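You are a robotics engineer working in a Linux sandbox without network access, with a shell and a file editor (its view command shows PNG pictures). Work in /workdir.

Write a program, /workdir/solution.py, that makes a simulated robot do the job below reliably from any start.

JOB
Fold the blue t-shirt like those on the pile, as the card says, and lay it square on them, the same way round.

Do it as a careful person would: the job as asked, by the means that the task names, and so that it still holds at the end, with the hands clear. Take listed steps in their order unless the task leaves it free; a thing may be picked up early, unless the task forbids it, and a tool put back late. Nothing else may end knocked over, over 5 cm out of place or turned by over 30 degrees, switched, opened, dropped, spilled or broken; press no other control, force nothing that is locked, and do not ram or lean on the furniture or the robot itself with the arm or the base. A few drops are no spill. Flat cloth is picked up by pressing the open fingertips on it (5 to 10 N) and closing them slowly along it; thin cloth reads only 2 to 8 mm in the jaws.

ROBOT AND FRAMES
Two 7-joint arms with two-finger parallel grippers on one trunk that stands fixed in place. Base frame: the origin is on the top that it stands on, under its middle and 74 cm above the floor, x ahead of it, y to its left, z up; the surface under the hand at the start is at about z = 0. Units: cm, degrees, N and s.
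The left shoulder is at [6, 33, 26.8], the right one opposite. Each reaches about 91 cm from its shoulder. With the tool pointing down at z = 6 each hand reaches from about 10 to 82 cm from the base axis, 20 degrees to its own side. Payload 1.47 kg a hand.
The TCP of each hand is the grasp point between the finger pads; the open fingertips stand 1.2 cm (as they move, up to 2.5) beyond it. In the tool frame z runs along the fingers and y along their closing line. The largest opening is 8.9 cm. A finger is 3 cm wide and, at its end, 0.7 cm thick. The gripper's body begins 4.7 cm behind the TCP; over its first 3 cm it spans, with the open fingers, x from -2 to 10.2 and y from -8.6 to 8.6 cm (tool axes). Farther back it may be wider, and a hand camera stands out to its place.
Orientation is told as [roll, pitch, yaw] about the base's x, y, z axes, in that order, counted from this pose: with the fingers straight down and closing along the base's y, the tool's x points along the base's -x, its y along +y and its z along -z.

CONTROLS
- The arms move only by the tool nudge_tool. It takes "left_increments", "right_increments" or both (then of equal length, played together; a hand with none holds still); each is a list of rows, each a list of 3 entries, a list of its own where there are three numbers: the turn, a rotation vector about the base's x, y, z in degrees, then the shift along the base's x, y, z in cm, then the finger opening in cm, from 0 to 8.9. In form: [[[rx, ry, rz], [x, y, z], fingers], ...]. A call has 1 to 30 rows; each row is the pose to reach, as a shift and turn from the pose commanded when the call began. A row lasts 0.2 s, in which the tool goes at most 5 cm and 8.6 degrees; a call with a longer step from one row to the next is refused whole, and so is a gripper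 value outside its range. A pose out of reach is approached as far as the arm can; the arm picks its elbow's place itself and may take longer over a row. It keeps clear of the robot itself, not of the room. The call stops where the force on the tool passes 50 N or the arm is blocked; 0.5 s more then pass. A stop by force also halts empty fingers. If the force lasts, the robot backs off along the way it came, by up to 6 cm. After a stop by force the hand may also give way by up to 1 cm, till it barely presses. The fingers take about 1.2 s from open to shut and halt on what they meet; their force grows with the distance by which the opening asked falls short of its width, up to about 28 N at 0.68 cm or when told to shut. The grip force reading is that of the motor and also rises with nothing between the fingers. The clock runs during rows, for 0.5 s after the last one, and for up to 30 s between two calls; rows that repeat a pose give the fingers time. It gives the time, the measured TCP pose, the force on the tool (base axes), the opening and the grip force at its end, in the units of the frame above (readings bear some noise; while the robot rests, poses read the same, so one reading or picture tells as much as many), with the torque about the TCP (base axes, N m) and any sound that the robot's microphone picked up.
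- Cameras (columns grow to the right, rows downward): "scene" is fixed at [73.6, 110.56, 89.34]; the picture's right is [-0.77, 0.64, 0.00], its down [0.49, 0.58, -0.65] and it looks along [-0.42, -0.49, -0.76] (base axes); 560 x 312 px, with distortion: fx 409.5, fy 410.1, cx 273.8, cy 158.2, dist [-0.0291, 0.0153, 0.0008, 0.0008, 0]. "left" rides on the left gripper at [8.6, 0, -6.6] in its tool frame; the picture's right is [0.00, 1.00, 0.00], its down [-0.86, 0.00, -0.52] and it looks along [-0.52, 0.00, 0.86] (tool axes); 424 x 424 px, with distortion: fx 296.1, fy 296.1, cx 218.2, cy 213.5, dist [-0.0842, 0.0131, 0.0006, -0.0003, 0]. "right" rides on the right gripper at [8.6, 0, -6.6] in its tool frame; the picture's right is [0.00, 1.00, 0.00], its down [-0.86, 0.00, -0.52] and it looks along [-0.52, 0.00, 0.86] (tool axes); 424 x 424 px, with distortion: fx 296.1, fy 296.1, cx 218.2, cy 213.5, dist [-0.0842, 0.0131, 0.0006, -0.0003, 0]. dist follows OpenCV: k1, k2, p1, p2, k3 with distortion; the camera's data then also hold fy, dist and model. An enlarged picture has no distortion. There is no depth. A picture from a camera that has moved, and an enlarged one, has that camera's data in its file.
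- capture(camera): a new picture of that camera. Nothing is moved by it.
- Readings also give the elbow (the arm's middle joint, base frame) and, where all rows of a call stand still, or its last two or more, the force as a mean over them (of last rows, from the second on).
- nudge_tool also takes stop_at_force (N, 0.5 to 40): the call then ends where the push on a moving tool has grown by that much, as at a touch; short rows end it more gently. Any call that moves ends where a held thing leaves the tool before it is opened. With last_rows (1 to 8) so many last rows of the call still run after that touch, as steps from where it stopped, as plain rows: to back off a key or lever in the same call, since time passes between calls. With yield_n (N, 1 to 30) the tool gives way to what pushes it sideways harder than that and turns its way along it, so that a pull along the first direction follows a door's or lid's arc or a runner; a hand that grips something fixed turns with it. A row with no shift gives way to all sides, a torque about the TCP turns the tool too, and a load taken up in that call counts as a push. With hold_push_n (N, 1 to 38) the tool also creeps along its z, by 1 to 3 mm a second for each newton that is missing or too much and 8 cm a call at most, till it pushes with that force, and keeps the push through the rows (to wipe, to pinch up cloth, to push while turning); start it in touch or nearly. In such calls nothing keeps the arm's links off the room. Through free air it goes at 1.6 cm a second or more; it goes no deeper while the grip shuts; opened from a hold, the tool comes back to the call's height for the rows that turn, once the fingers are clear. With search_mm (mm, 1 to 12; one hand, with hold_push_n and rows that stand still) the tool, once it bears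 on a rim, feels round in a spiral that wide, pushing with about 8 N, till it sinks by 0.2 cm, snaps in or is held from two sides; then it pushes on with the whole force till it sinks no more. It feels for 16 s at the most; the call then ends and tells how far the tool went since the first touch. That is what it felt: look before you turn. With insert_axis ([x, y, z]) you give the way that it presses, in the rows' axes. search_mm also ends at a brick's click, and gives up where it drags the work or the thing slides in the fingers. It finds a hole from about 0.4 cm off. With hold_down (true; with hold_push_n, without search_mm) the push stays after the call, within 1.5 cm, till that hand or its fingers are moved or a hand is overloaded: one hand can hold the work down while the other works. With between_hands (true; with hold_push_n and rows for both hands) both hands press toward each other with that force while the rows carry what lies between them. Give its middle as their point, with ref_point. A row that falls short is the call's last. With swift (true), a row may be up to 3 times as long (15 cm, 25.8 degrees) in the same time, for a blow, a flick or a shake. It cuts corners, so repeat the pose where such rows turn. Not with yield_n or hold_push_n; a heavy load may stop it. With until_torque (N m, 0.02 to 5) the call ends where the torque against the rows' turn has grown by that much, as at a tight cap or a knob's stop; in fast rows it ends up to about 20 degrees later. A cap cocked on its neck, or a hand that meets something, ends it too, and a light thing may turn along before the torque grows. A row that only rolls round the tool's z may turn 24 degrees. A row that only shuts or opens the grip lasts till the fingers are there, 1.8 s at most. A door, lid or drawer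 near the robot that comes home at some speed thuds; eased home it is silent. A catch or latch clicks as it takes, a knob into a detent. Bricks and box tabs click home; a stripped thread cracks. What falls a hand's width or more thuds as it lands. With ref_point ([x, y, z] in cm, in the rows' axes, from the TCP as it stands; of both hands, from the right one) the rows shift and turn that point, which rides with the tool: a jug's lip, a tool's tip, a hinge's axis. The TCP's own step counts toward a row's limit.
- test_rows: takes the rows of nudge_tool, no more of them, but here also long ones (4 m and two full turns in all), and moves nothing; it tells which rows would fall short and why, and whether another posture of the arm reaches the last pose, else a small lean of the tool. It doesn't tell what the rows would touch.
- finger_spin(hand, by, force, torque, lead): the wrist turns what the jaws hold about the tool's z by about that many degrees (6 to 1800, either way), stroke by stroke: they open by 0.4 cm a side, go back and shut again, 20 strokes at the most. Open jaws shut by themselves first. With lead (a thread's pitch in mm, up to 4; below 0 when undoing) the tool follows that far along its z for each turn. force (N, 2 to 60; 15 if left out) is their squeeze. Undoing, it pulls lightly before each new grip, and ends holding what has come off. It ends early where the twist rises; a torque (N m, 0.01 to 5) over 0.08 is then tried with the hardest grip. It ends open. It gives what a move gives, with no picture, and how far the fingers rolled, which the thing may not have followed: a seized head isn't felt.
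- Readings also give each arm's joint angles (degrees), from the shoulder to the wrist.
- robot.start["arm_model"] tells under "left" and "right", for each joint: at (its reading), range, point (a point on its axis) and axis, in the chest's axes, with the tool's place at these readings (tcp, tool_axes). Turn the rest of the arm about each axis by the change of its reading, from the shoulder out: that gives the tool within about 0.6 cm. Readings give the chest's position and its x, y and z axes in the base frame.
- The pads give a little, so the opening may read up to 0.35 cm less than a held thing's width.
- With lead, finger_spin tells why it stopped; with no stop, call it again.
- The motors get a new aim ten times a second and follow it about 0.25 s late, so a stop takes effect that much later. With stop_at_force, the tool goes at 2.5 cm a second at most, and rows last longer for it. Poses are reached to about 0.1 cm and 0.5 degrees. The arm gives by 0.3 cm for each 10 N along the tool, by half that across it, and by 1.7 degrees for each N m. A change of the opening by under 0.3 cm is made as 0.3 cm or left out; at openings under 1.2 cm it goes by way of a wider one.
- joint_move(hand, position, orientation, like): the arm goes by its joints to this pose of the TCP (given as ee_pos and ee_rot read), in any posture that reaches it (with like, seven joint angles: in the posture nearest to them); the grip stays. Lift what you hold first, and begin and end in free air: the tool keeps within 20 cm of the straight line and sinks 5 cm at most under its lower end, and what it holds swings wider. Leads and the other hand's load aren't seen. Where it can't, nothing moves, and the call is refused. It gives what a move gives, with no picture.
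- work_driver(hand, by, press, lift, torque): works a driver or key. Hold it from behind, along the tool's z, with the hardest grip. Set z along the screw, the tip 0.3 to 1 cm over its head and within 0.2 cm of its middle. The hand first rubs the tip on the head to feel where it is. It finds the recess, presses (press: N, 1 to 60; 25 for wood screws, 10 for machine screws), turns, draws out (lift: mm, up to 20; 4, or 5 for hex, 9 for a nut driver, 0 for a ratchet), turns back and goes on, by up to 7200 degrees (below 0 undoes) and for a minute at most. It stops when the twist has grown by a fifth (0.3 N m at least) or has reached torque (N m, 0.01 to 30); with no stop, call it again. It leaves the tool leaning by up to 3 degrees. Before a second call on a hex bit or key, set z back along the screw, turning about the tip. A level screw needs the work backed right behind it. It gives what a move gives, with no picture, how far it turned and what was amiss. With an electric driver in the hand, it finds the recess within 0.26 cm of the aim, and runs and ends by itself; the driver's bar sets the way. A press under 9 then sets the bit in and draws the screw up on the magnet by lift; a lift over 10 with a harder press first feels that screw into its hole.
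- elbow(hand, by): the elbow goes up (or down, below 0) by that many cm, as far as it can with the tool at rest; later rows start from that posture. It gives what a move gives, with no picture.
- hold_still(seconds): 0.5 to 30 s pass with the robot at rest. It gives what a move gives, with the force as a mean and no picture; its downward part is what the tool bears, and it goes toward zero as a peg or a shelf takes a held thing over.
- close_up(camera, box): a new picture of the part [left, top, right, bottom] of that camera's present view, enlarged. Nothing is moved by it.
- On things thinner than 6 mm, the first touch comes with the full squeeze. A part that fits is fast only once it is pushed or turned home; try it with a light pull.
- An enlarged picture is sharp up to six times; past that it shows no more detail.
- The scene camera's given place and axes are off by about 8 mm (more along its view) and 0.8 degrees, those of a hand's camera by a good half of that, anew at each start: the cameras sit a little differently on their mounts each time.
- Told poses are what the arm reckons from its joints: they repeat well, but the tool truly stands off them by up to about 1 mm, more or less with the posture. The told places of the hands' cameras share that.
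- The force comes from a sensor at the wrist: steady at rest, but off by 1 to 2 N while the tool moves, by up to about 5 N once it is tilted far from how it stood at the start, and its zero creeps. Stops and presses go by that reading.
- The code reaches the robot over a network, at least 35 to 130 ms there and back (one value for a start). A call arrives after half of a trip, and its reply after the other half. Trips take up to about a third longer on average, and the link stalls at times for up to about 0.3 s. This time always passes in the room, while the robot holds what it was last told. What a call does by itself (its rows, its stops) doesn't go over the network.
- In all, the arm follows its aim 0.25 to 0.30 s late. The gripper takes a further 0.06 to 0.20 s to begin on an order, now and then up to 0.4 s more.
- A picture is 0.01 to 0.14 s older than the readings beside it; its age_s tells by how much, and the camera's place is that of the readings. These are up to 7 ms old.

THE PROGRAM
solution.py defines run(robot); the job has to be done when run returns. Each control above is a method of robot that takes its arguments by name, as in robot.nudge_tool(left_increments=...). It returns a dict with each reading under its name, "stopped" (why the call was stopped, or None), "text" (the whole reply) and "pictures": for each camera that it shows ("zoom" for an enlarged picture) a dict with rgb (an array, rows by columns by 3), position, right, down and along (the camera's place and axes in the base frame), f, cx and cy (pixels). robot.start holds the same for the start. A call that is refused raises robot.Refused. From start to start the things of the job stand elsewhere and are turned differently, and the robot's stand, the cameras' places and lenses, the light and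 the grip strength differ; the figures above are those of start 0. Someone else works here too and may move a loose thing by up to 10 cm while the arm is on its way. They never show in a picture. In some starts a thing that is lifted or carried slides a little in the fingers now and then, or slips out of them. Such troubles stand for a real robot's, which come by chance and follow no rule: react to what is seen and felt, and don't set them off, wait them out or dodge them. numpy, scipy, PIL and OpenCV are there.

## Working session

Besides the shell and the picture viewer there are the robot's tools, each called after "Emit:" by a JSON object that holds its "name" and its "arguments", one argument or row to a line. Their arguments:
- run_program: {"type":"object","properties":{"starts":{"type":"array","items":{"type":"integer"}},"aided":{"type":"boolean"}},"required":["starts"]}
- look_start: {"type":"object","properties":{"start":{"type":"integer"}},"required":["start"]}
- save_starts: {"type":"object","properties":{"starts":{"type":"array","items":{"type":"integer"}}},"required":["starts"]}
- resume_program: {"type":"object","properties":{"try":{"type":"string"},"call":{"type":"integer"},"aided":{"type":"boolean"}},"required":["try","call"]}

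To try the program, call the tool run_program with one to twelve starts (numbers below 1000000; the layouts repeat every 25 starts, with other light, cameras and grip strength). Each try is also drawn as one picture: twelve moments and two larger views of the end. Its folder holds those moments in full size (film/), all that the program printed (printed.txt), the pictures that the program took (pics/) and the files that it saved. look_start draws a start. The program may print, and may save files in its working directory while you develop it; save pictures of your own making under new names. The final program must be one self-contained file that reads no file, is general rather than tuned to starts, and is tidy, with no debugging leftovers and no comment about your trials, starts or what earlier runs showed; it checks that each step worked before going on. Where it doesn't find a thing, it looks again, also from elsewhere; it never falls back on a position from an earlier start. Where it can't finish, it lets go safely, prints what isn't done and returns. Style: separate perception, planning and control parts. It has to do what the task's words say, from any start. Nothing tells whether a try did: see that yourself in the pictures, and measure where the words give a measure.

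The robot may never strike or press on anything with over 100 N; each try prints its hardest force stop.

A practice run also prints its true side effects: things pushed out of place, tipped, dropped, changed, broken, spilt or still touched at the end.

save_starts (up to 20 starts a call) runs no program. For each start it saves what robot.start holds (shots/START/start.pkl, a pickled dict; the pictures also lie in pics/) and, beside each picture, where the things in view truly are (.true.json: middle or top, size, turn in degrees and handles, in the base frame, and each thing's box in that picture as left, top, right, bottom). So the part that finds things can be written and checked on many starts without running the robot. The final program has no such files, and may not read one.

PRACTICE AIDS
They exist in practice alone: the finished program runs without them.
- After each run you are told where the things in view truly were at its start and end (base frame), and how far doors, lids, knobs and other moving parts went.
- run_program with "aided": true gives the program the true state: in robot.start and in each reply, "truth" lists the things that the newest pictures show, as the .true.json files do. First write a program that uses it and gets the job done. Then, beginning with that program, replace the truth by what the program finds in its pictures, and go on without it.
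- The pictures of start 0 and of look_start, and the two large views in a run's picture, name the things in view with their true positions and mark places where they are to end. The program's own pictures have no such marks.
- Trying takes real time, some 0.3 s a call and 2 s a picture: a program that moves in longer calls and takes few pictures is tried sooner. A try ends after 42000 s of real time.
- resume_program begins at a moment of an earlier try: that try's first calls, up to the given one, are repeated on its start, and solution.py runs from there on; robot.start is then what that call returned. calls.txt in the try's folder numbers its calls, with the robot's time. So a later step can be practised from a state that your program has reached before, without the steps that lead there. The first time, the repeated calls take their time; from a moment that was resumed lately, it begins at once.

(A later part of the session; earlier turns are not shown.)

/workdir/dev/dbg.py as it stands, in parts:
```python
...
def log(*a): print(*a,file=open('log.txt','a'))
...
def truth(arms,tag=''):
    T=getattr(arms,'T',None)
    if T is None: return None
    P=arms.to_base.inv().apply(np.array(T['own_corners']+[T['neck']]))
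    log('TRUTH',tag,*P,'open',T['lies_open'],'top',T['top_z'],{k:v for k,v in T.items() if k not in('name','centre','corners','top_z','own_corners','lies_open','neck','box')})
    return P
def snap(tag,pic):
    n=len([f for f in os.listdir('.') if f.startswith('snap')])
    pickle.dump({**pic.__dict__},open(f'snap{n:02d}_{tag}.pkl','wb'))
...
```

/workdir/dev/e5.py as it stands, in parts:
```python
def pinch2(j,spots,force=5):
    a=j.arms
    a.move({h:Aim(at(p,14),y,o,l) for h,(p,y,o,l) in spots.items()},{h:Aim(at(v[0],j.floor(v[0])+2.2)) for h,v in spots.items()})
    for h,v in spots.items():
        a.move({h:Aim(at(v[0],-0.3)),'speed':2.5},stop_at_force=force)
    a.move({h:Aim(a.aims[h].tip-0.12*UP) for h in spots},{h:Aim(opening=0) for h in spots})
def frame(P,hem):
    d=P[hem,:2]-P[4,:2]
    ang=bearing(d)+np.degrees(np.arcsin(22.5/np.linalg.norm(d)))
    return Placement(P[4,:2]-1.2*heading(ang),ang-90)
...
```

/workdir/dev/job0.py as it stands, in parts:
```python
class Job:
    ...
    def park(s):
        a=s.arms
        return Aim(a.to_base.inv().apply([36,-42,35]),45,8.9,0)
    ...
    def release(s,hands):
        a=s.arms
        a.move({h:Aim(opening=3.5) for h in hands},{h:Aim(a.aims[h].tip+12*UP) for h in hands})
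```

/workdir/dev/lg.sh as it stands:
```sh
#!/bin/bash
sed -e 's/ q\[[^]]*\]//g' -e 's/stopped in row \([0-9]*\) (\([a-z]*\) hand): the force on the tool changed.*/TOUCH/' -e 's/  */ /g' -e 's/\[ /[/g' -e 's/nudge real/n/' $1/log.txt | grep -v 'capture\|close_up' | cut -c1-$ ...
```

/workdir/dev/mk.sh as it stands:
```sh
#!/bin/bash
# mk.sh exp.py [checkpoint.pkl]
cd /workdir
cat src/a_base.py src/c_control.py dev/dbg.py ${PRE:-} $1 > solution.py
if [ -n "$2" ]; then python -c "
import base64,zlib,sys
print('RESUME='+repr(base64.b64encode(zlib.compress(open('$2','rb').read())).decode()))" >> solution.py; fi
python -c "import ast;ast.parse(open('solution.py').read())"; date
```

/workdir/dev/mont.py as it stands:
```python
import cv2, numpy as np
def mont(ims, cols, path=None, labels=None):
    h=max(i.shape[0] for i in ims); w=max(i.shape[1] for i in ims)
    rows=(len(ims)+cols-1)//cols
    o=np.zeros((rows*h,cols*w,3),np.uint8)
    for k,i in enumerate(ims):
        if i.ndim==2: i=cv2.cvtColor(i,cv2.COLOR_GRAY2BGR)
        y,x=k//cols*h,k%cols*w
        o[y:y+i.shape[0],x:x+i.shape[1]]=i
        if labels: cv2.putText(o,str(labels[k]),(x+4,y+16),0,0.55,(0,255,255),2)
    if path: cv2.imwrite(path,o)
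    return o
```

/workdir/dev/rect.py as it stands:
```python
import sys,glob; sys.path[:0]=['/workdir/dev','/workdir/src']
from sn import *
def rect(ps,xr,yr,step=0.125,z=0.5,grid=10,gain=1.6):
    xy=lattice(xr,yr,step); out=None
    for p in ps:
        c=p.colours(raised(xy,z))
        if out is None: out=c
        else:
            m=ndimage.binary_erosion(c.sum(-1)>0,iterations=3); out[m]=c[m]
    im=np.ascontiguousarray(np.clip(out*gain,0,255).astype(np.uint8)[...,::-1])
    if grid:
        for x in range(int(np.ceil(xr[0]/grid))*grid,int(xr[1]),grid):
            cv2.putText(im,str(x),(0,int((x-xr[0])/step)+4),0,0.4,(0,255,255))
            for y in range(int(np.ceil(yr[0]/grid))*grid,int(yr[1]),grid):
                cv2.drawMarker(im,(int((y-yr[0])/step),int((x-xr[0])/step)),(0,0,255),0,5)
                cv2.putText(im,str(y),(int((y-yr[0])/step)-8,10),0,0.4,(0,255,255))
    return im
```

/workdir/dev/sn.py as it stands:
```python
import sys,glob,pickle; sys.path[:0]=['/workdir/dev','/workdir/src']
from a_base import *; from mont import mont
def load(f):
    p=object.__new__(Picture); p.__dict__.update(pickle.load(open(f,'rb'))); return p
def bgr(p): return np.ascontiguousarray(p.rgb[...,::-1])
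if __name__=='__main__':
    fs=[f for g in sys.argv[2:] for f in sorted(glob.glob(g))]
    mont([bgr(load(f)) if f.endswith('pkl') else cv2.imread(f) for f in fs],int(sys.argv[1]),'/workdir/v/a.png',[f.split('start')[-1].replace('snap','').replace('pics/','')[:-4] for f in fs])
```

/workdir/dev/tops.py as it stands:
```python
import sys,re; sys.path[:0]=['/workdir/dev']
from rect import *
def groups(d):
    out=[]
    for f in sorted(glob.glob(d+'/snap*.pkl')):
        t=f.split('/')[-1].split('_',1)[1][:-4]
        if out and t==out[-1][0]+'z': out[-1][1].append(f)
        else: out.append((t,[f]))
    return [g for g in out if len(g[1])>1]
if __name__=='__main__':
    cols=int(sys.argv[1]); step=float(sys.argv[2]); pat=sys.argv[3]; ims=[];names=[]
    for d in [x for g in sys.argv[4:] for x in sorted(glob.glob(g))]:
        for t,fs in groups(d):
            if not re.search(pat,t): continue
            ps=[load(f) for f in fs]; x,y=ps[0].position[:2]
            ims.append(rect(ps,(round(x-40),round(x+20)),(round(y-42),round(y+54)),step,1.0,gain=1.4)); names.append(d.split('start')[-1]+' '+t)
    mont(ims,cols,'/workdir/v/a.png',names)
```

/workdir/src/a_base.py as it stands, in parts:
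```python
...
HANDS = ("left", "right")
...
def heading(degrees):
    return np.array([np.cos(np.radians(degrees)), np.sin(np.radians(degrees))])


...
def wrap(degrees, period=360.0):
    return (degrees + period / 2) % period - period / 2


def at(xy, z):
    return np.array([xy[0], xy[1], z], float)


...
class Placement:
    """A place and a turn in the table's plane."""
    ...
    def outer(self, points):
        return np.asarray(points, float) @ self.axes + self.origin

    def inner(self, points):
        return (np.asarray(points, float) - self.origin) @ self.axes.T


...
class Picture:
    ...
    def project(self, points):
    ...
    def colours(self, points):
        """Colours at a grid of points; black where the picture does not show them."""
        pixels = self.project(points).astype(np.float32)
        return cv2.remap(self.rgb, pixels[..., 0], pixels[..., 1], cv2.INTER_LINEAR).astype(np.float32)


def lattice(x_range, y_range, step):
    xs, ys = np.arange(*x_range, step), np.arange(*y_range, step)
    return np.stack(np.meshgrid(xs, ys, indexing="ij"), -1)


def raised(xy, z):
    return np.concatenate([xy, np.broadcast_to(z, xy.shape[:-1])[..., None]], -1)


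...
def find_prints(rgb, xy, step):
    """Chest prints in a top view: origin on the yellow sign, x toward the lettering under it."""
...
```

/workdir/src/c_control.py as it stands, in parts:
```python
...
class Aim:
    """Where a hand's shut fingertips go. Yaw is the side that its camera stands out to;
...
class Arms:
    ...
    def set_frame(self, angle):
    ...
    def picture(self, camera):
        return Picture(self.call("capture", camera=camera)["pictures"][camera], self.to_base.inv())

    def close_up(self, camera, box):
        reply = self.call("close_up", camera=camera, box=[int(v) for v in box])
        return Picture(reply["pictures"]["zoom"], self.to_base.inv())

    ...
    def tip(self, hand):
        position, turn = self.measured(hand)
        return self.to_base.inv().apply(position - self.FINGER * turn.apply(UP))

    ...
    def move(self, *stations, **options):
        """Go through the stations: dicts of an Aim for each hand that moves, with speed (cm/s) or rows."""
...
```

View /workdir/v/a.png

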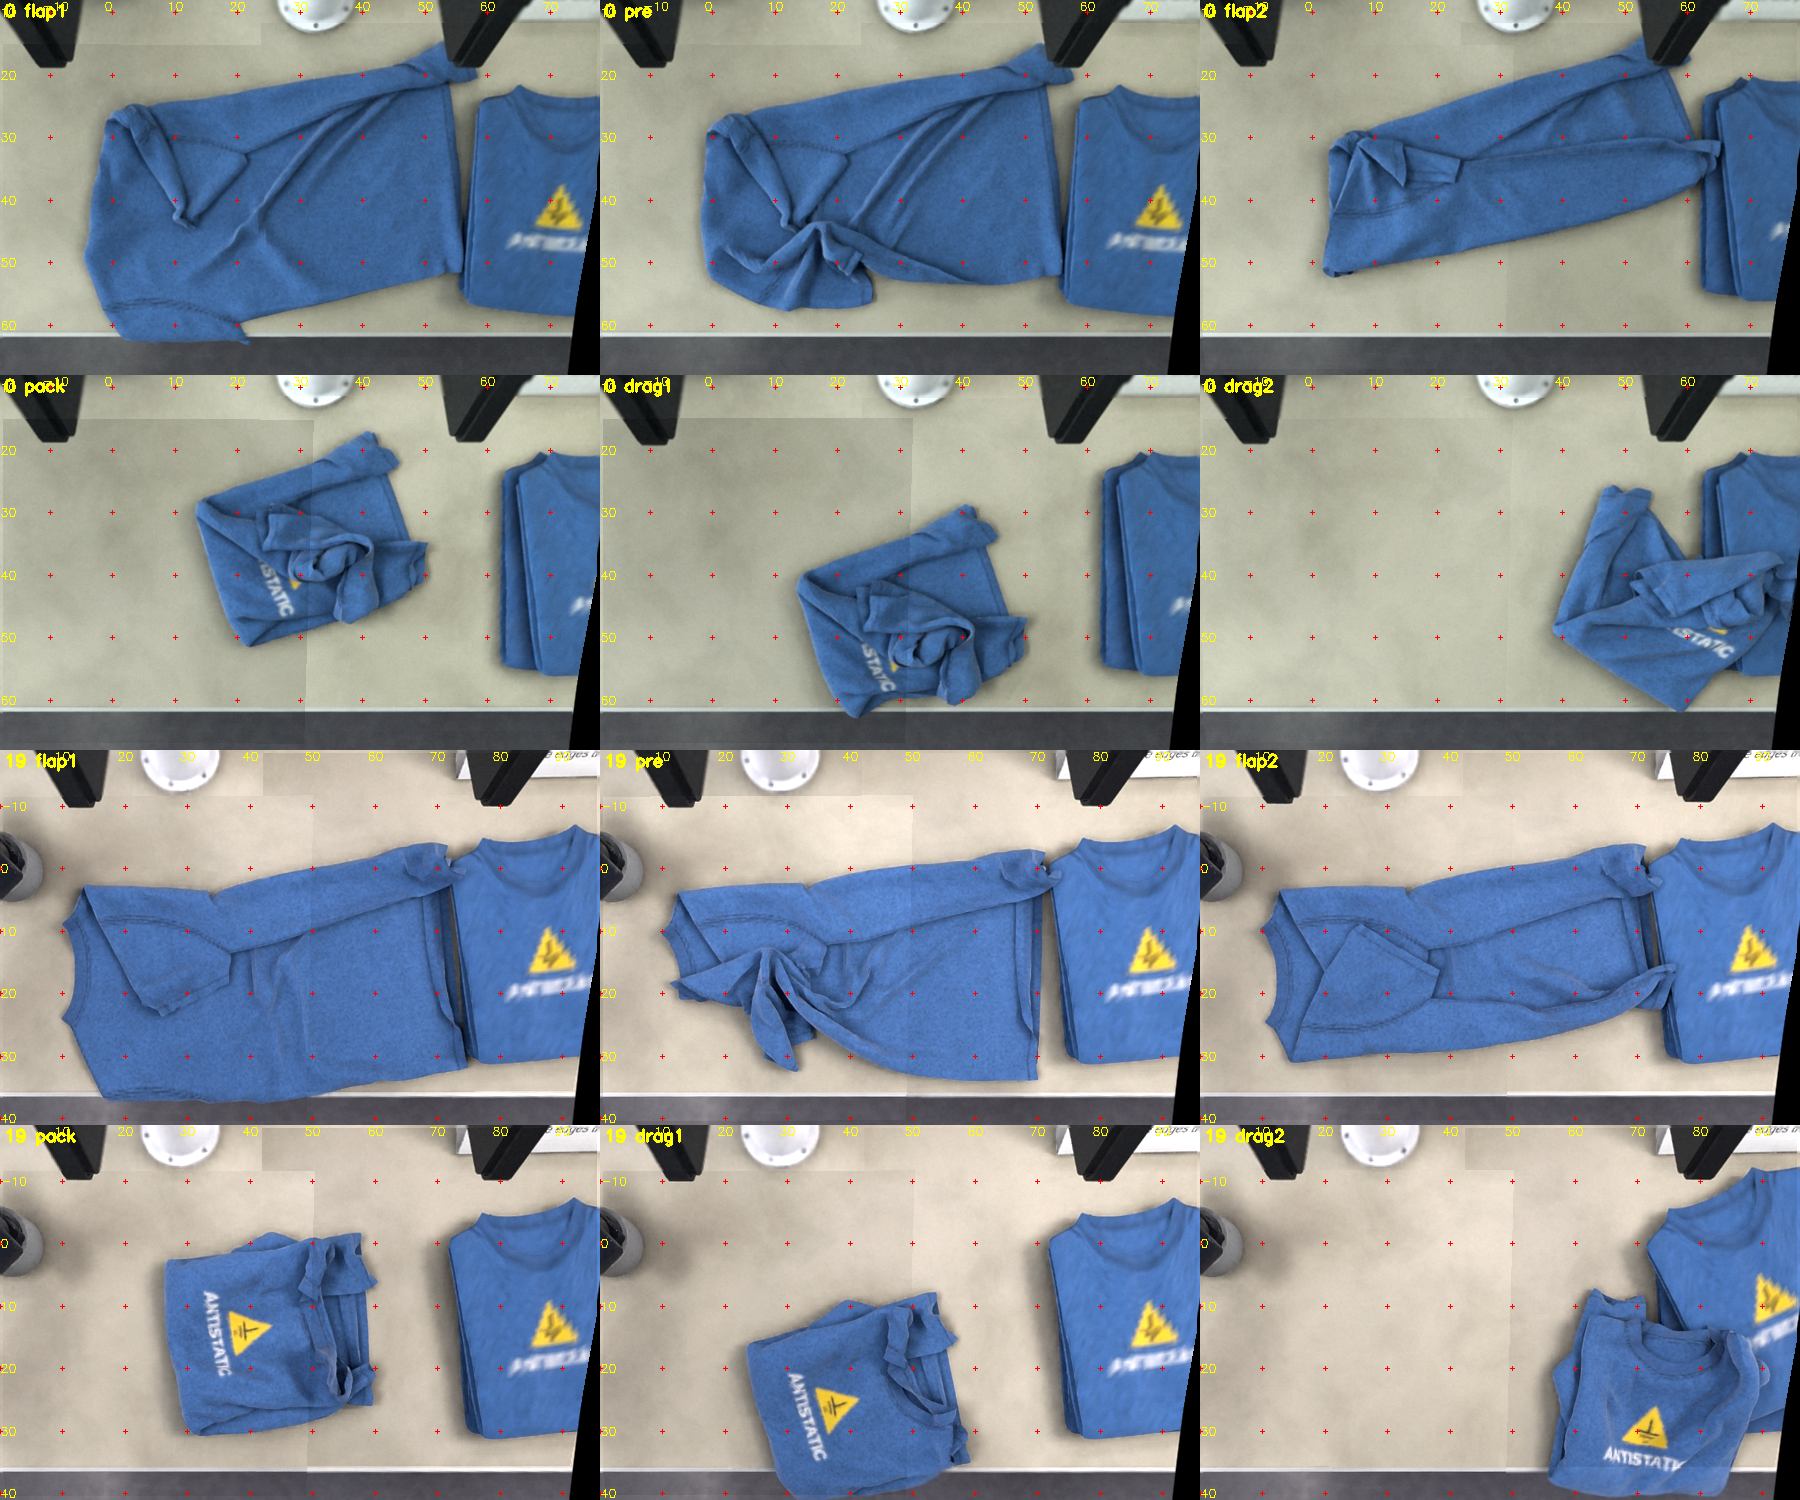

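```bash
cd /workdir && dev/lg.sh runs/010_start19 170; python - <<'EOF'
import sys,glob,cv2; sys.path[:0]=['dev']
from mont import mont
fs=sorted(glob.glob('runs/010_start19/pics/*scene.png'))[-9:]
mont([cv2.resize(cv2.imread(f)[20:300,110:480],None,fx=1.6,fy=1.6,interpolation=cv2.INTER_CUBIC) for f in fs],3,'v/a.png',[f[-13:] for f in fs])
EOF
```

```text
read # notes
- sim ~10x s /workdir/runs/010_start19 Sun Jan 3 09:34:12 2027
#1 n 24 t=73.9 | l [-0.8 65.8 20.1] F[-0.1 -0.4 -0.6] o0.44 | r [19.4 45.8 30.3] F[-0.1 -0.2 -0.4] o0.44 
#2 n 65 t=80.3 | l [42.5 70. 26.1] F[0.4 -1.8 0.4] o0.44 | r [42.5 19. 37. ] F[-0.2 1.8 -1.1] o0.39 
#3 n 13 t=81.5 | l [42.6 70.5 25.8] F[-0.1 -1.8 -0.3] o0.44 TOUCH
TRUTH hang [42.4 71.9 26.3] [43.2 69.6 -16.2] [43.8 29.8 -30.6] [42.7 19.5 36.8] [43.6 13.6 1.6] open 0.11 top 37.7 {}
#5 n 55 t=86.6 | l [-5.1 69.8 8.1] F[0.6 -1.1 0.3] o0.44 | r [-6.1 19. 21. ] F[0.6 1.7 -0.9] o0.39 
TRUTH drag [-5.1 71.3 8.4] [30.8 73.3 0.6] [38.6 25.8 -12.9] [-6. 19.3 20.9] [16.4 10.2 0.2] open 0.73 top 21.9 {}
frame [16.6 9. ] 7.472731694247074
#9 n 31 t=89.4 | l [1.3 71.1 3.2] F[-9. -5.5 25.6] o0.44 | r [20.9 22.6 2.5] F[-0.3 1. 0.1] o0.39 
#10 n 13 t=90.8 | l [1.7 70. 12.7] F[0.2 -0.1 -0.6] o3.52 | r [20.8 22.6 14.5] F[-0.4 0.2 0.4] o3.47 
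#11 n 3 t=95.2 | l [15.5 42.1 58.1] F[-0.2 -0.1 -0.2] o8.83 | r [55.2 -3.9 35. ] F[0.4 -0.4 0. ] o8.88 
TRUTH flap1 [0.7 71.2 4.5] [31.3 73.7 0.2] [38.6 25.8 -13.1] [22. 23.1 1.9] [16.4 10.3 0.2] open 0.64 top 6.1 {}
frame [16.6 9.1] 6.986321409169392
#15 n 2 t=99.3 | r [33.6 26.6 2.2] F[-0.2 -0.1 0. ] o4.97 
#16 n 10 t=101.2 | r [33.5 26.8 0.1] F[0.1 -0.4 1.2] o4.99 TOUCH
#17 n 31 t=103.9 | r [33.6 26.9 0.3] F[-0.1 -0.5 6. ] o0.37 
#18 n 24 t=106.1 | r [15.4 26.5 4.7] F[0.1 0. 0.1] o0.37 
#19 n 13 t=108.2 | r [15.3 26.6 17. ] F[0.1 -0.1 0.2] o3.45 
#20 n 2 t=111.6 | l [15.5 42. 58. ] F[-0.1 0.4 0. ] o8.83 | r [55.3 -3.9 35. ] F[-0.1 0.1 -0.4] o8.88 
TRUTH pre [0.8 70.3 4.1] [33.3 69. 0.2] [31.8 28.9 2.4] [18. 24.4 2.3] [17.7 11.3 0.2] open 0.5 top 6.5 {}
#24 n 6 t=115.7 | l [32.1 67.6 2.1] F[0.1 -0.2 0. ] o3.52 | r [32.5 27.7 2.2] F[-0.3 -0. 0. ] o3.45 
#25 n 16 t=117.6 | r [32.7 27.8 0.4] F[0.2 0.8 2.7] o3.45 TOUCH
#26 n 19 t=119.5 | l [32. 67.7 0.3] F[-0.3 0.3 1.5] o3.52 TOUCH
#27 n 142 t=125.3 | l [32. 67.7 0.2] F[-0.5 -0.1 3.8] o0.48 | r [32.6 27.9 0.4] F[-0.7 0.6 3. ] o0.16 
#28 n 53 t=129.4 | l [17.4 73.5 4.1] F[12.3 -2.5 26.7] o0.39 | r [9.6 21.3 2.9] F[0.4 0.3 -0.2] o0.12 
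#30 n 14 t=130.9 | l [15.7 73.2 13.8] F[0. -0.4 -0.4] o3.47 | r [9.5 21.4 15. ] F[-0.3 -0. -0.4] o3.52 
#31 n 4 t=134.2 | l [15.6 42. 58. ] F[0.6 0.4 -1. ] o8.88 | r [55.2 -4.1 35. ] F[0.1 -0.4 -0.3] o8.83 
TRUTH flap2 [1.8 70.9 4.2] [16.8 72.5 4.8] [10.2 22.8 1.1] [21.1 23.4 1.4] [17.1 10.8 0.2] open 0.5 top 5.4 {}
#35 n 4 t=139.0 | l [3.9 13.6 2.2] F[-0.7 -0. 0.3] o6.12 | r [27.6 16.7 2.2] F[-0.4 0.8 0. ] o6.07 
#36 n 16 t=141.1 | l [4. 13.7 0.1] F[0.5 0.2 2.9] o6.0 TOUCH
#37 n 15 t=143.0 | r [27.8 16.7 0.2] F[-0.1 -0. 2.6] o6.0 TOUCH
#38 n 36 t=146.2 | l [4.2 13.5 0.4] F[-0.4 1.8 13.6] o0.55 | r [27.8 16.9 0.5] F[-0.6 0.5 10.3] o0.81 
#39 n 40 t=149.5 | l [3.5 15.7 28.5] F[0.7 0.3 -0.3] o0.44 | r [27.5 18.2 28.4] F[-0.8 0.1 -0.3] o0.69 
#42 n 27 t=152.0 | l [1.7 31.5 21.9] F[0.5 0.4 -0.5] o0.44 | r [25.6 34.4 22.2] F[-0.4 0.2 -0.2] o0.69 
#44 n 29 t=154.3 | l [-0.2 47.4 4. ] F[0.5 -0.2 0.1] o0.44 | r [23.6 50.2 4. ] F[-0.5 -0.1 -0.3] o0.69 
#46 n 17 t=155.9 | l [-0.6 50.4 14.1] F[0.4 0.1 -0.4] o4.99 | r [23.3 53.3 14. ] F[0.2 -0.2 0. ] o4.99 
#47 n 11 t=160.5 | l [15.6 42.1 58. ] F[-0.2 0.1 -0.3] o8.88 | r [55.1 -3.9 34.8] F[0.1 -0.4 0.2] o8.88 
TRUTH pack [4.9 59.1 0.2] [20.1 57.5 3. ] [11.1 44.7 0.5] [3.6 42.2 1.9] [13.6 48.5 1.7] open 0.27 top 8.1 {}
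#51 n 6 t=166.3 | l [26.3 37.5 2.3] F[0.7 -0.3 0.3] o6.0 
#52 n 20 t=168.0 | l [26.1 37.6 0.5] F[-0.2 -0.1 2.7] o6.05 TOUCH
#53 n 52 t=171.3 | l [26.3 37.7 0.9] F[-1.1 1.8 10.1] o1.2 
#54 n 38 t=173.5 | l [37. 37.3 2. ] F[-1. -0.4 -0.8] o1.13 
#56 n 22 t=175.7 | l [37.3 37.5 14.4] F[0.1 0.1 -0.2] o3.52 
#57 n 6 t=179.5 | l [15.5 42. 58. ] F[-0.4 -0. -0.5] o8.88 | r [55.2 -4.1 35. ] F[0.1 0.1 0.2] o8.88 
TRUTH drag1 [14.1 55.7 0.2] [29.9 56. 3.1] [22.1 42.1 0.8] [14.4 39. 1.9] [23.4 48.5 3. ] open 0.27 top 7.6 {}
#61 n 9 t=184.1 | l [35. 47.6 2.5] F[0. -0.3 -0.5] o6.0 
#62 n 19 t=185.9 | l [35.1 47.7 0.4] F[-0. 0.3 2. ] o6.0 TOUCH
#63 n 43 t=188.5 | l [35.4 47.7 0.8] F[1.8 0.4 8. ] o0.87 
#64 n 93 t=193.3 | l [22.7 81.6 5.9] F[0.3 -1. 0.6] o0.81 
#66 n 22 t=195.6 | l [23. 81.6 18.3] F[-0.3 -0.1 0. ] o3.52 
#67 n 4 t=202.2 | l [15.5 42.1 58.2] F[-0.2 0.2 -0.4] o8.83 | r [55.1 -4. 35. ] F[0.1 0.2 0.1] o8.88 
TRUTH drag2 [8.1 69. 0.2] [18.5 81.3 4.1] [22.7 69.2 0.5] [22.3 60.8 1.9] [13.9 74.3 3.1] open 0.24 top 10.9 {}
```

View /workdir/v/a.png

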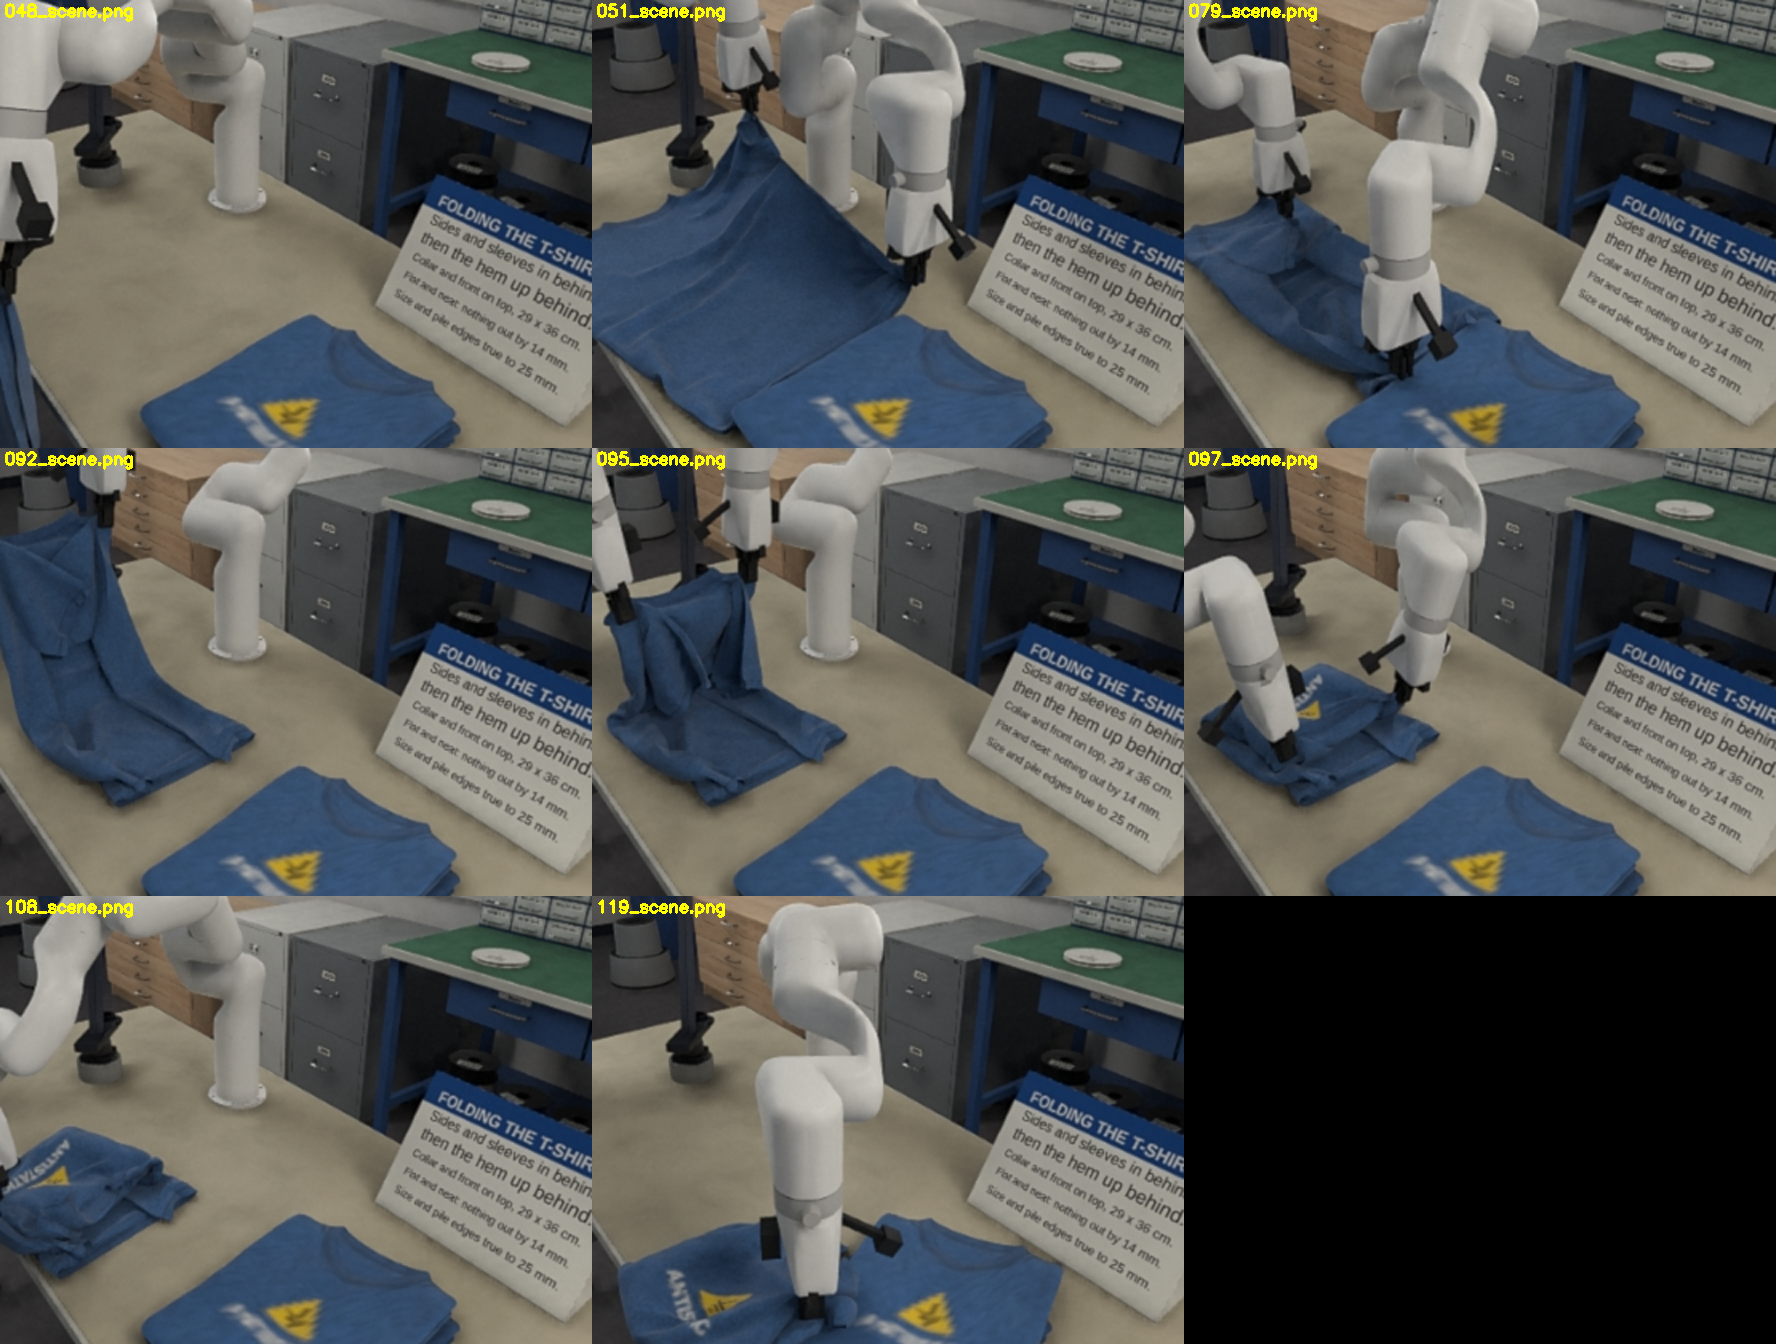

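```bash
cd /workdir
python - <<'EOF'
s=open('/workdir/dev/e5.py').read()
head=s[:s.index('def frame')]
open('/workdir/dev/e6.py','w').write(head+'''
def look(j,tag,x,y,park=True):
    a=j.arms
    st={'left':Aim([x,y,52],0,8.9,[-22,0])}
    if park: st['right']=j.park()
    a.move(st); p=a.picture('left'); snap(tag,p)
    u=np.clip(p.project([x,y,2]),130,294); z=a.close_up('left',[*(u-130),*(u+130)]); snap(tag+'z',z); truth(a,tag)
    xy=lattice((-20,45),(0,110),0.3)
    pr=find_prints(p.colours(raised(xy,3.5)),xy,0.3); log('prints',[(q.origin,q.angle) for q in pr])
    return min(pr,key=lambda q:q.origin[1])
def run(robot):
    j=Job(robot); a=j.arms; log(time.ctime())
    a.set_frame(-45.27); j.Xe=35.53; j.pile=Placement([11.5,87.5],3.0); j.Y0=6
    a.aims={'left':Aim(a.tip('left'),0,8.9,[-18,0]),'right':j.park()}
    sg={'left':-1,'right':1}; c={'left':np.array([4.6,14.0]),'right':np.array([29.0,15.3])}
    pinch2(j,{h:(c[h],0,3.5,0) for h in HANDS})
    def both(d,z,l=0,sp=18): return {**{h:Aim(at(c[h]+d,z),lean=[0,l]) for h in HANDS},'speed':sp}
    a.move(both([0,0],4),both([3,-12],5,20,12)); a.picture('scene'); truth(a,'slid')
    a.move(both([2.3,-5],11,25),both([0,18],12,25)); a.picture('scene')
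    a.move(both([-2,36],10,25),both([-3,47.5],2.5,10)); a.picture('scene')
    a.move({h:Aim(opening=4) for h in HANDS},both([-3,50],6),both([-3,50],14))
    q=look(j,'pack',15,48)
    p=q.outer([0,12.8]); pinch2(j,{'left':(p,q.angle+90-90,4,0)})
    for z in (9,15):
        a.move({'left':Aim(at(p,z))}); a.picture('scene')
    goal=j.pile.outer([2.1,12.8]); L=22
    a0=q.angle+90; axle=p-L*heading(a0); axle+=heading(a0)*(goal[0]+2-axle[0])/heading(a0)[0]
    a.move(*[{'left':Aim(at(axle+L*heading(t),15),t-90),'speed':14} for t in np.linspace(a0,93,7)]); a.picture('scene')
    a.move({'left':Aim(at(goal-[0,18],15)),'speed':12}); a.picture('scene')
    a.move({'left':Aim(at(goal,5)),'speed':10}); a.picture('scene')
    j.release(['left'])
    look(j,'end',12,78,False); a.picture('scene')
''')
EOF
PRE=dev/job0.py dev/mk.sh dev/e6.py; sed -n 32,36p runs/010_start19/calls.txt; sed -n 64,68p runs/010_start19/calls.txt; wc -l runs/010_start19/calls.txt
```

```text
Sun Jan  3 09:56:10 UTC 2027
32 71.8 s nudge_tool
33 73.9 s nudge_tool
34 80.3 s nudge_tool
35 81.5 s nudge_tool
36 81.5 s capture
64 134.3 s capture
65 134.4 s close_up
66 134.4 s close_up
67 139.0 s nudge_tool
68 141.1 s nudge_tool
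102 runs/010_start19/calls.txt
```

Emit:
{"name": "resume_program", "arguments": {
  "try": "010_start19",
  "call": 66,
  "aided": true
}}

```text
start 19: the program ran to its end; ended at 187 s after 32 calls; force stops 0; side effects: none; picture: runs/011_start19/film.png
truly, at the start (base frame, cm): blue t-shirt middle [36.5, 19.7, 4.3], its own corners (two of the hem, then the upper outer ends) [[39.0, 16.9, 0.3], [37.6, 11.7, 0.2], [27.9, 20.6, 0.1], [42.5, 31.8, 0.1]], the middle of its top edge [37.1, 19.9, 0.9], 13% lying open; folded blue t-shirt middle [68.3, 51.5, 2.9], turned 47.0 degrees; folded blue t-shirt middle [67.4, 53.2, 0.9], turned 44.0 degrees; folding card middle [47.3, 79.3, 10.7], turned 46.0 degrees
truly, at the end (base frame, cm): blue t-shirt middle [71.5, 50.9, 5.8], its own corners (two of the hem, then the upper outer ends) [[51.4, 48.0, 4.0], [71.6, 48.9, 4.1], [67.2, 50.7, 5.1], [70.9, 58.1, 8.4]], the middle of its top edge [65.9, 53.9, 4.1], 20% lying open
```

```bash
cd /workdir; dev/lg.sh runs/011_start19 190; cat > dev/sc.py <<'EOF'
import sys,glob,cv2; sys.path[:0]=['/workdir/dev']
from sn import *
# sc.py COLS LAST RUN [x0 y0 x1 y1] : last scene pictures + zoom snaps
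cols,last,d=int(sys.argv[1]),int(sys.argv[2]),sys.argv[3]
b=[int(v) for v in sys.argv[4:8]] or [110,32,480,312]
fs=sorted(glob.glob(d+'/pics/*scene.png'))[-last:]
k=424/(b[3]-b[1])
ims=[cv2.resize(cv2.imread(f)[b[1]:b[3],b[0]:b[2]],None,fx=k,fy=k,interpolation=cv2.INTER_CUBIC) for f in fs]
zs=sorted(glob.glob(d+'/snap*z.pkl'))
mont([cv2.convertScaleAbs(i,alpha=1.4) for i in ims]+[bgr(load(f)) for f in zs],cols,'/workdir/v/a.png',[f[-13:] for f in fs+zs])
EOF
python dev/sc.py 4 9 runs/011_start19
```

```text
Sun Jan 3 10:08:02 2027
#1 n 5 t=138.9 | l [4.5 14. 2.2] F[-0.1 -0. -0.1] o3.52 | r [28.9 15.4 2.2] F[-0.3 0.8 0. ] o3.52 
#2 n 30 t=140.6 | l [4.8 14. 0.5] F[0. -0.7 2.8] o3.4 TOUCH
#3 n 33 t=142.4 | r [29. 15.4 0.5] F[-0.5 -0.2 2.7] o3.56 TOUCH
#4 n 115 t=145.2 | l [4.9 14. 0.5] F[-0.1 -0.1 4.3] o0.23 | r [29. 15.4 0.5] F[-0.4 0.1 5.4] o0.44 
#5 n 49 t=148.1 | l [7.4 2. 4.9] F[0.4 -0.1 -0.4] o0.23 | r [32. 3.1 4.8] F[-0.6 -0. 0.1] o0.39 
TRUTH slid [4.6 61.2 0.2] [19.5 60.6 2.7] [13.2 9.2 1.5] [23.9 9.9 1.4] [19.7 -0.9 4.1] open 0.5 top 6.2 {}
#7 n 64 t=151.6 | l [4.6 32. 12. ] F[0.4 0.2 -0.5] o0.23 | r [29. 33.2 12.1] F[-0.1 0.3 0.1] o0.37 
#9 n 59 t=154.2 | l [1.6 61.5 2.5] F[0.3 -0.4 0.2] o0.23 | r [25.9 62.9 2.7] F[-0.6 -0. 1.6] o0.37 
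#11 n 31 t=156.8 | l [1.5 64. 13.9] F[0.1 0.4 -0.2] o4.05 | r [26.1 65.3 13.7] F[-0.1 0.2 0.6] o3.96 
#12 n 7 t=162.2 | l [15. 48. 52.] F[-0.2 -0.1 -0.4] o8.88 | r [55.1 -3.9 35.1] F[-0.2 0.2 0.1] o8.88 
TRUTH pack [2.6 68.3 0.2] [17.9 68.2 2.7] [9.4 54.1 0.5] [19.3 56.3 2. ] [14.6 60.1 2. ] open 0.27 top 7.5 {}
prints [(array([14. , 86.7]), 9.190618913276184), (array([14.5, 50.3]), -82.48709148166378)]
#15 n 5 t=167.6 | l [27.3 51.9 2.3] F[0. -0.1 0.4] o4.05 
#16 n 21 t=169.3 | l [27.1 52. 0.8] F[-0.2 -0.1 2.8] o3.75 TOUCH
#17 n 42 t=171.3 | l [27.3 52.1 0.9] F[0.1 -0.4 6.1] o0.76 
#18 n 21 t=172.4 | l [27. 51.8 8.6] F[-0.2 0.2 -0.9] o0.71 
#20 n 16 t=173.4 | l [27.2 52. 15.1] F[0.2 0.1 -1. ] o0.71 
#22 n 58 t=177.3 | l [13.8 72.3 15. ] F[0.2 -0.4 -0.7] o0.69 
#24 n 22 t=179.0 | l [12.9 82.4 14.9] F[0.4 -0.7 -0.8] o0.69 
#26 n 47 t=182.0 | l [13. 100.5 5.6] F[0. -3. 6.1] o0.69 
#28 n 47 t=183.6 | l [12.9 100.3 16.5] F[-0. 0.3 0.2] o3.47 
#29 n 5 t=186.3 | l [12. 78. 52.1] F[0.1 0.1 -0.2] o8.88 
TRUTH end [2.1 70.3 4. ] [15.6 85.3 4.1] [11.3 83.4 5.1] [8.6 91.3 8.4] [8.1 84.8 4.1] open 0.2 top 10.6 {}
prints [(array([14.4, 91.3]), 9.563260052324358)]
```

View /workdir/v/a.png

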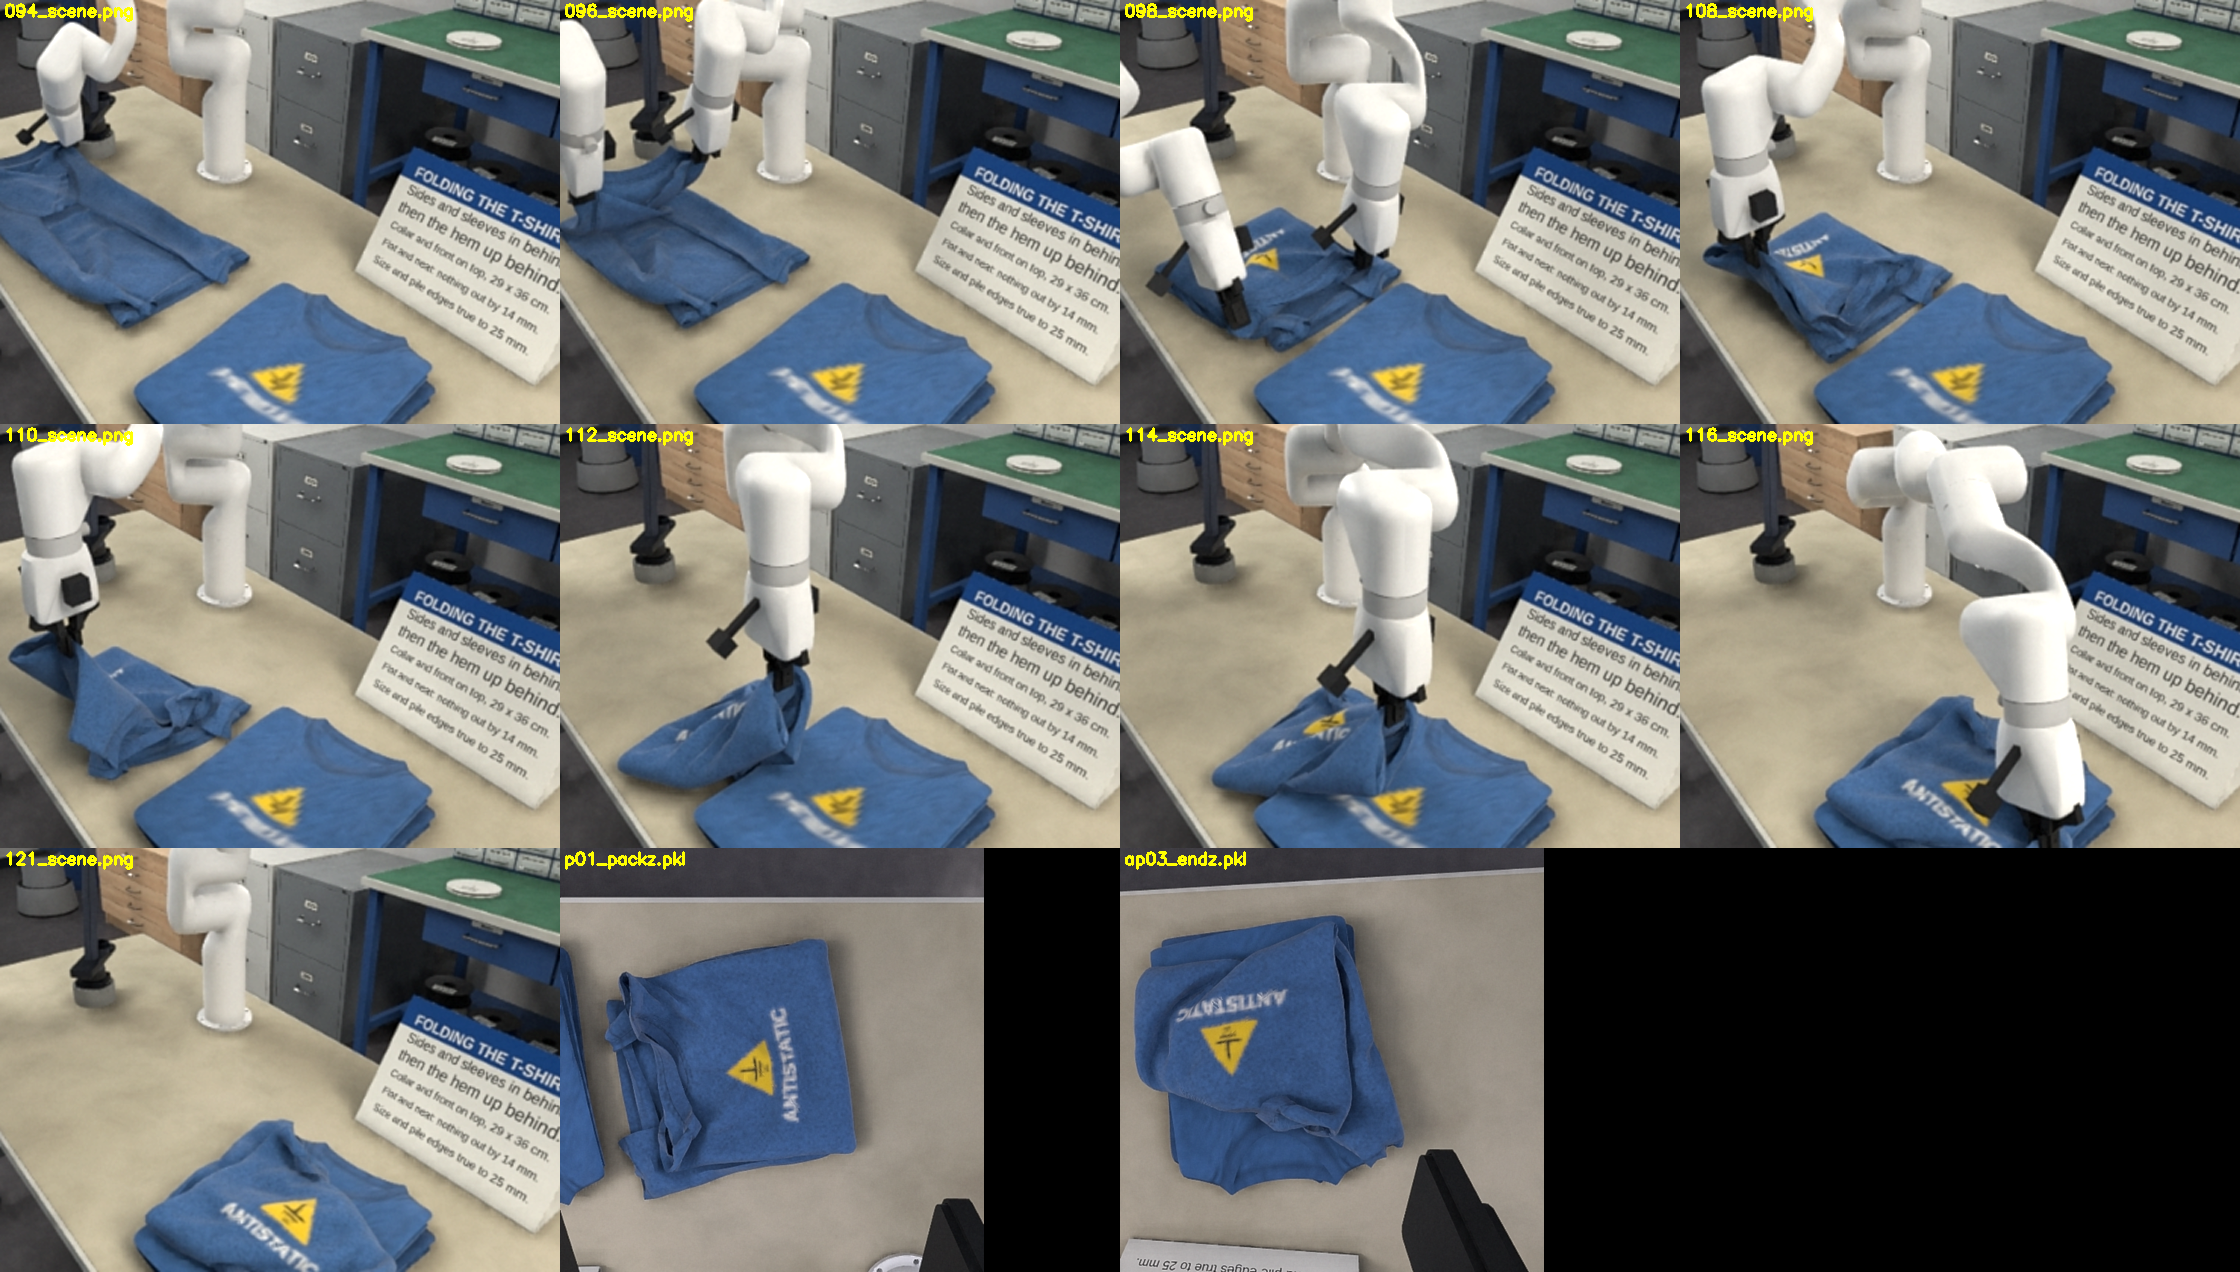

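```bash
cd /workdir && cat > dev/lay25.py <<'EOF'
import glob,json,pickle,sys,numpy as np
sys.path[:0]=['/workdir/src']
from a_base import *
def layouts():
    out=[]
    for s in range(25):
        th=[]
        for f in glob.glob(f'/workdir/shots/{s}/**/*.true.json',recursive=True):
            T=json.load(open(f)); th+=T if isinstance(T,list) else T['things']
        st=pickle.load(open(f'/workdir/shots/{s}/start.pkl','rb'))
        top=max([t for t in th if t['name'].startswith('folded')],key=lambda t:t['centre'][2])
        card=[t for t in th if 'card' in t['name']]
        heap=[t for t in th if t['name']=='blue t-shirt'][0]
        ang=0 if s in(0,11,15,23) else -45
        F=Placement([0,0],ang)
        sh={h:F.inner((np.array(st['chest position'])+st['arm_model'][h]['point'][0])[:2]) for h in HANDS}
        out.append(dict(s=s,ang=ang,pile=Placement(F.inner(top['centre'][:2]),wrap(top['yaw']-90-ang,180)),sh=sh,size=top['size'],card=F.inner(card[0]['centre'][:2]) if card else None,cs=card[0].get('size') if card else None,heap=F.inner(heap['centre'][:2])))
    return out
if __name__=='__main__':
    np.set_printoptions(precision=0,suppress=True)
    for L in sorted(layouts(),key=lambda L:(L['ang'],L['pile'].origin[1])):
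        p=L['pile']; d=lambda h,q: int(np.linalg.norm(p.outer(q)-L['sh'][h]))
        print(L['s'],L['ang'],p.origin,round(p.angle),'R collar',d('right',[-8,-12.5]),'fold',d('right',[16,-12.5]),'farfold',d('right',[16,12.5]),'| L',d('left',[-8,12.5]),d('left',[16,12.5]),d('left',[-8,-12.5]),'card',L['card'],L['cs'],'heap',L['heap'],L['size'])
EOF
python dev/lay25.py; python -c "
import pickle;s=pickle.load(open('/workdir/shots/0/start.pkl','rb'));print(s['arm_model']['right'])"
```

```text
{'at': [45.67, 4.65, 3.77, 96.91, -0.36, 78.45, -130.5], 'range': [[-175.0, 175.0], [-116.0, 118.0], [-175.0, 175.0], [-3.0, 181.0], [-175.0, 175.0], [-95.0, 178.0], [-175.0, 175.0]], 'point': [[6.0, -33.0, 0.0], [6.0, -33.0, 0.0], [7.66, -31.3, 29.21], [11.06, -27.32, 28.78], [33.9, -0.66, 29.52], [33.9, -0.66, 29.52], [38.84, 5.11, 19.82]], 'axis': [[0.0, 0.0, 1.0], [-0.7153, 0.6988, 0.0], [0.0567, 0.058, 0.9967], [-0.7596, 0.6504, 0.0053], [0.6365, 0.7449, -0.2002], [-0.7604, 0.6495, -0.0008], [0.0006, -0.0004, -1.0]], 'slides': [False, False, False, False, False, False, False], 'tcp': [38.85, 5.11, 4.84], 'tool_axes': [[-1.0, 0.0001, -0.0006], [0.0001, 1.0, -0.0004], [0.0006, -0.0004, -1.0]]}Traceback (most recent call last):
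  File "/workdir/dev/lay25.py", line 21, in <module>
    for L in sorted(layouts(),key=lambda L:(L['ang'],L['pile'].origin[1])):
                    ~~~~~~~^^
  File "/workdir/dev/lay25.py", line 11, in layouts
    top=max([t for t in th if t['name'].startswith('folded')],key=lambda t:t['centre'][2])
ValueError: max() iterable argument is empty
```

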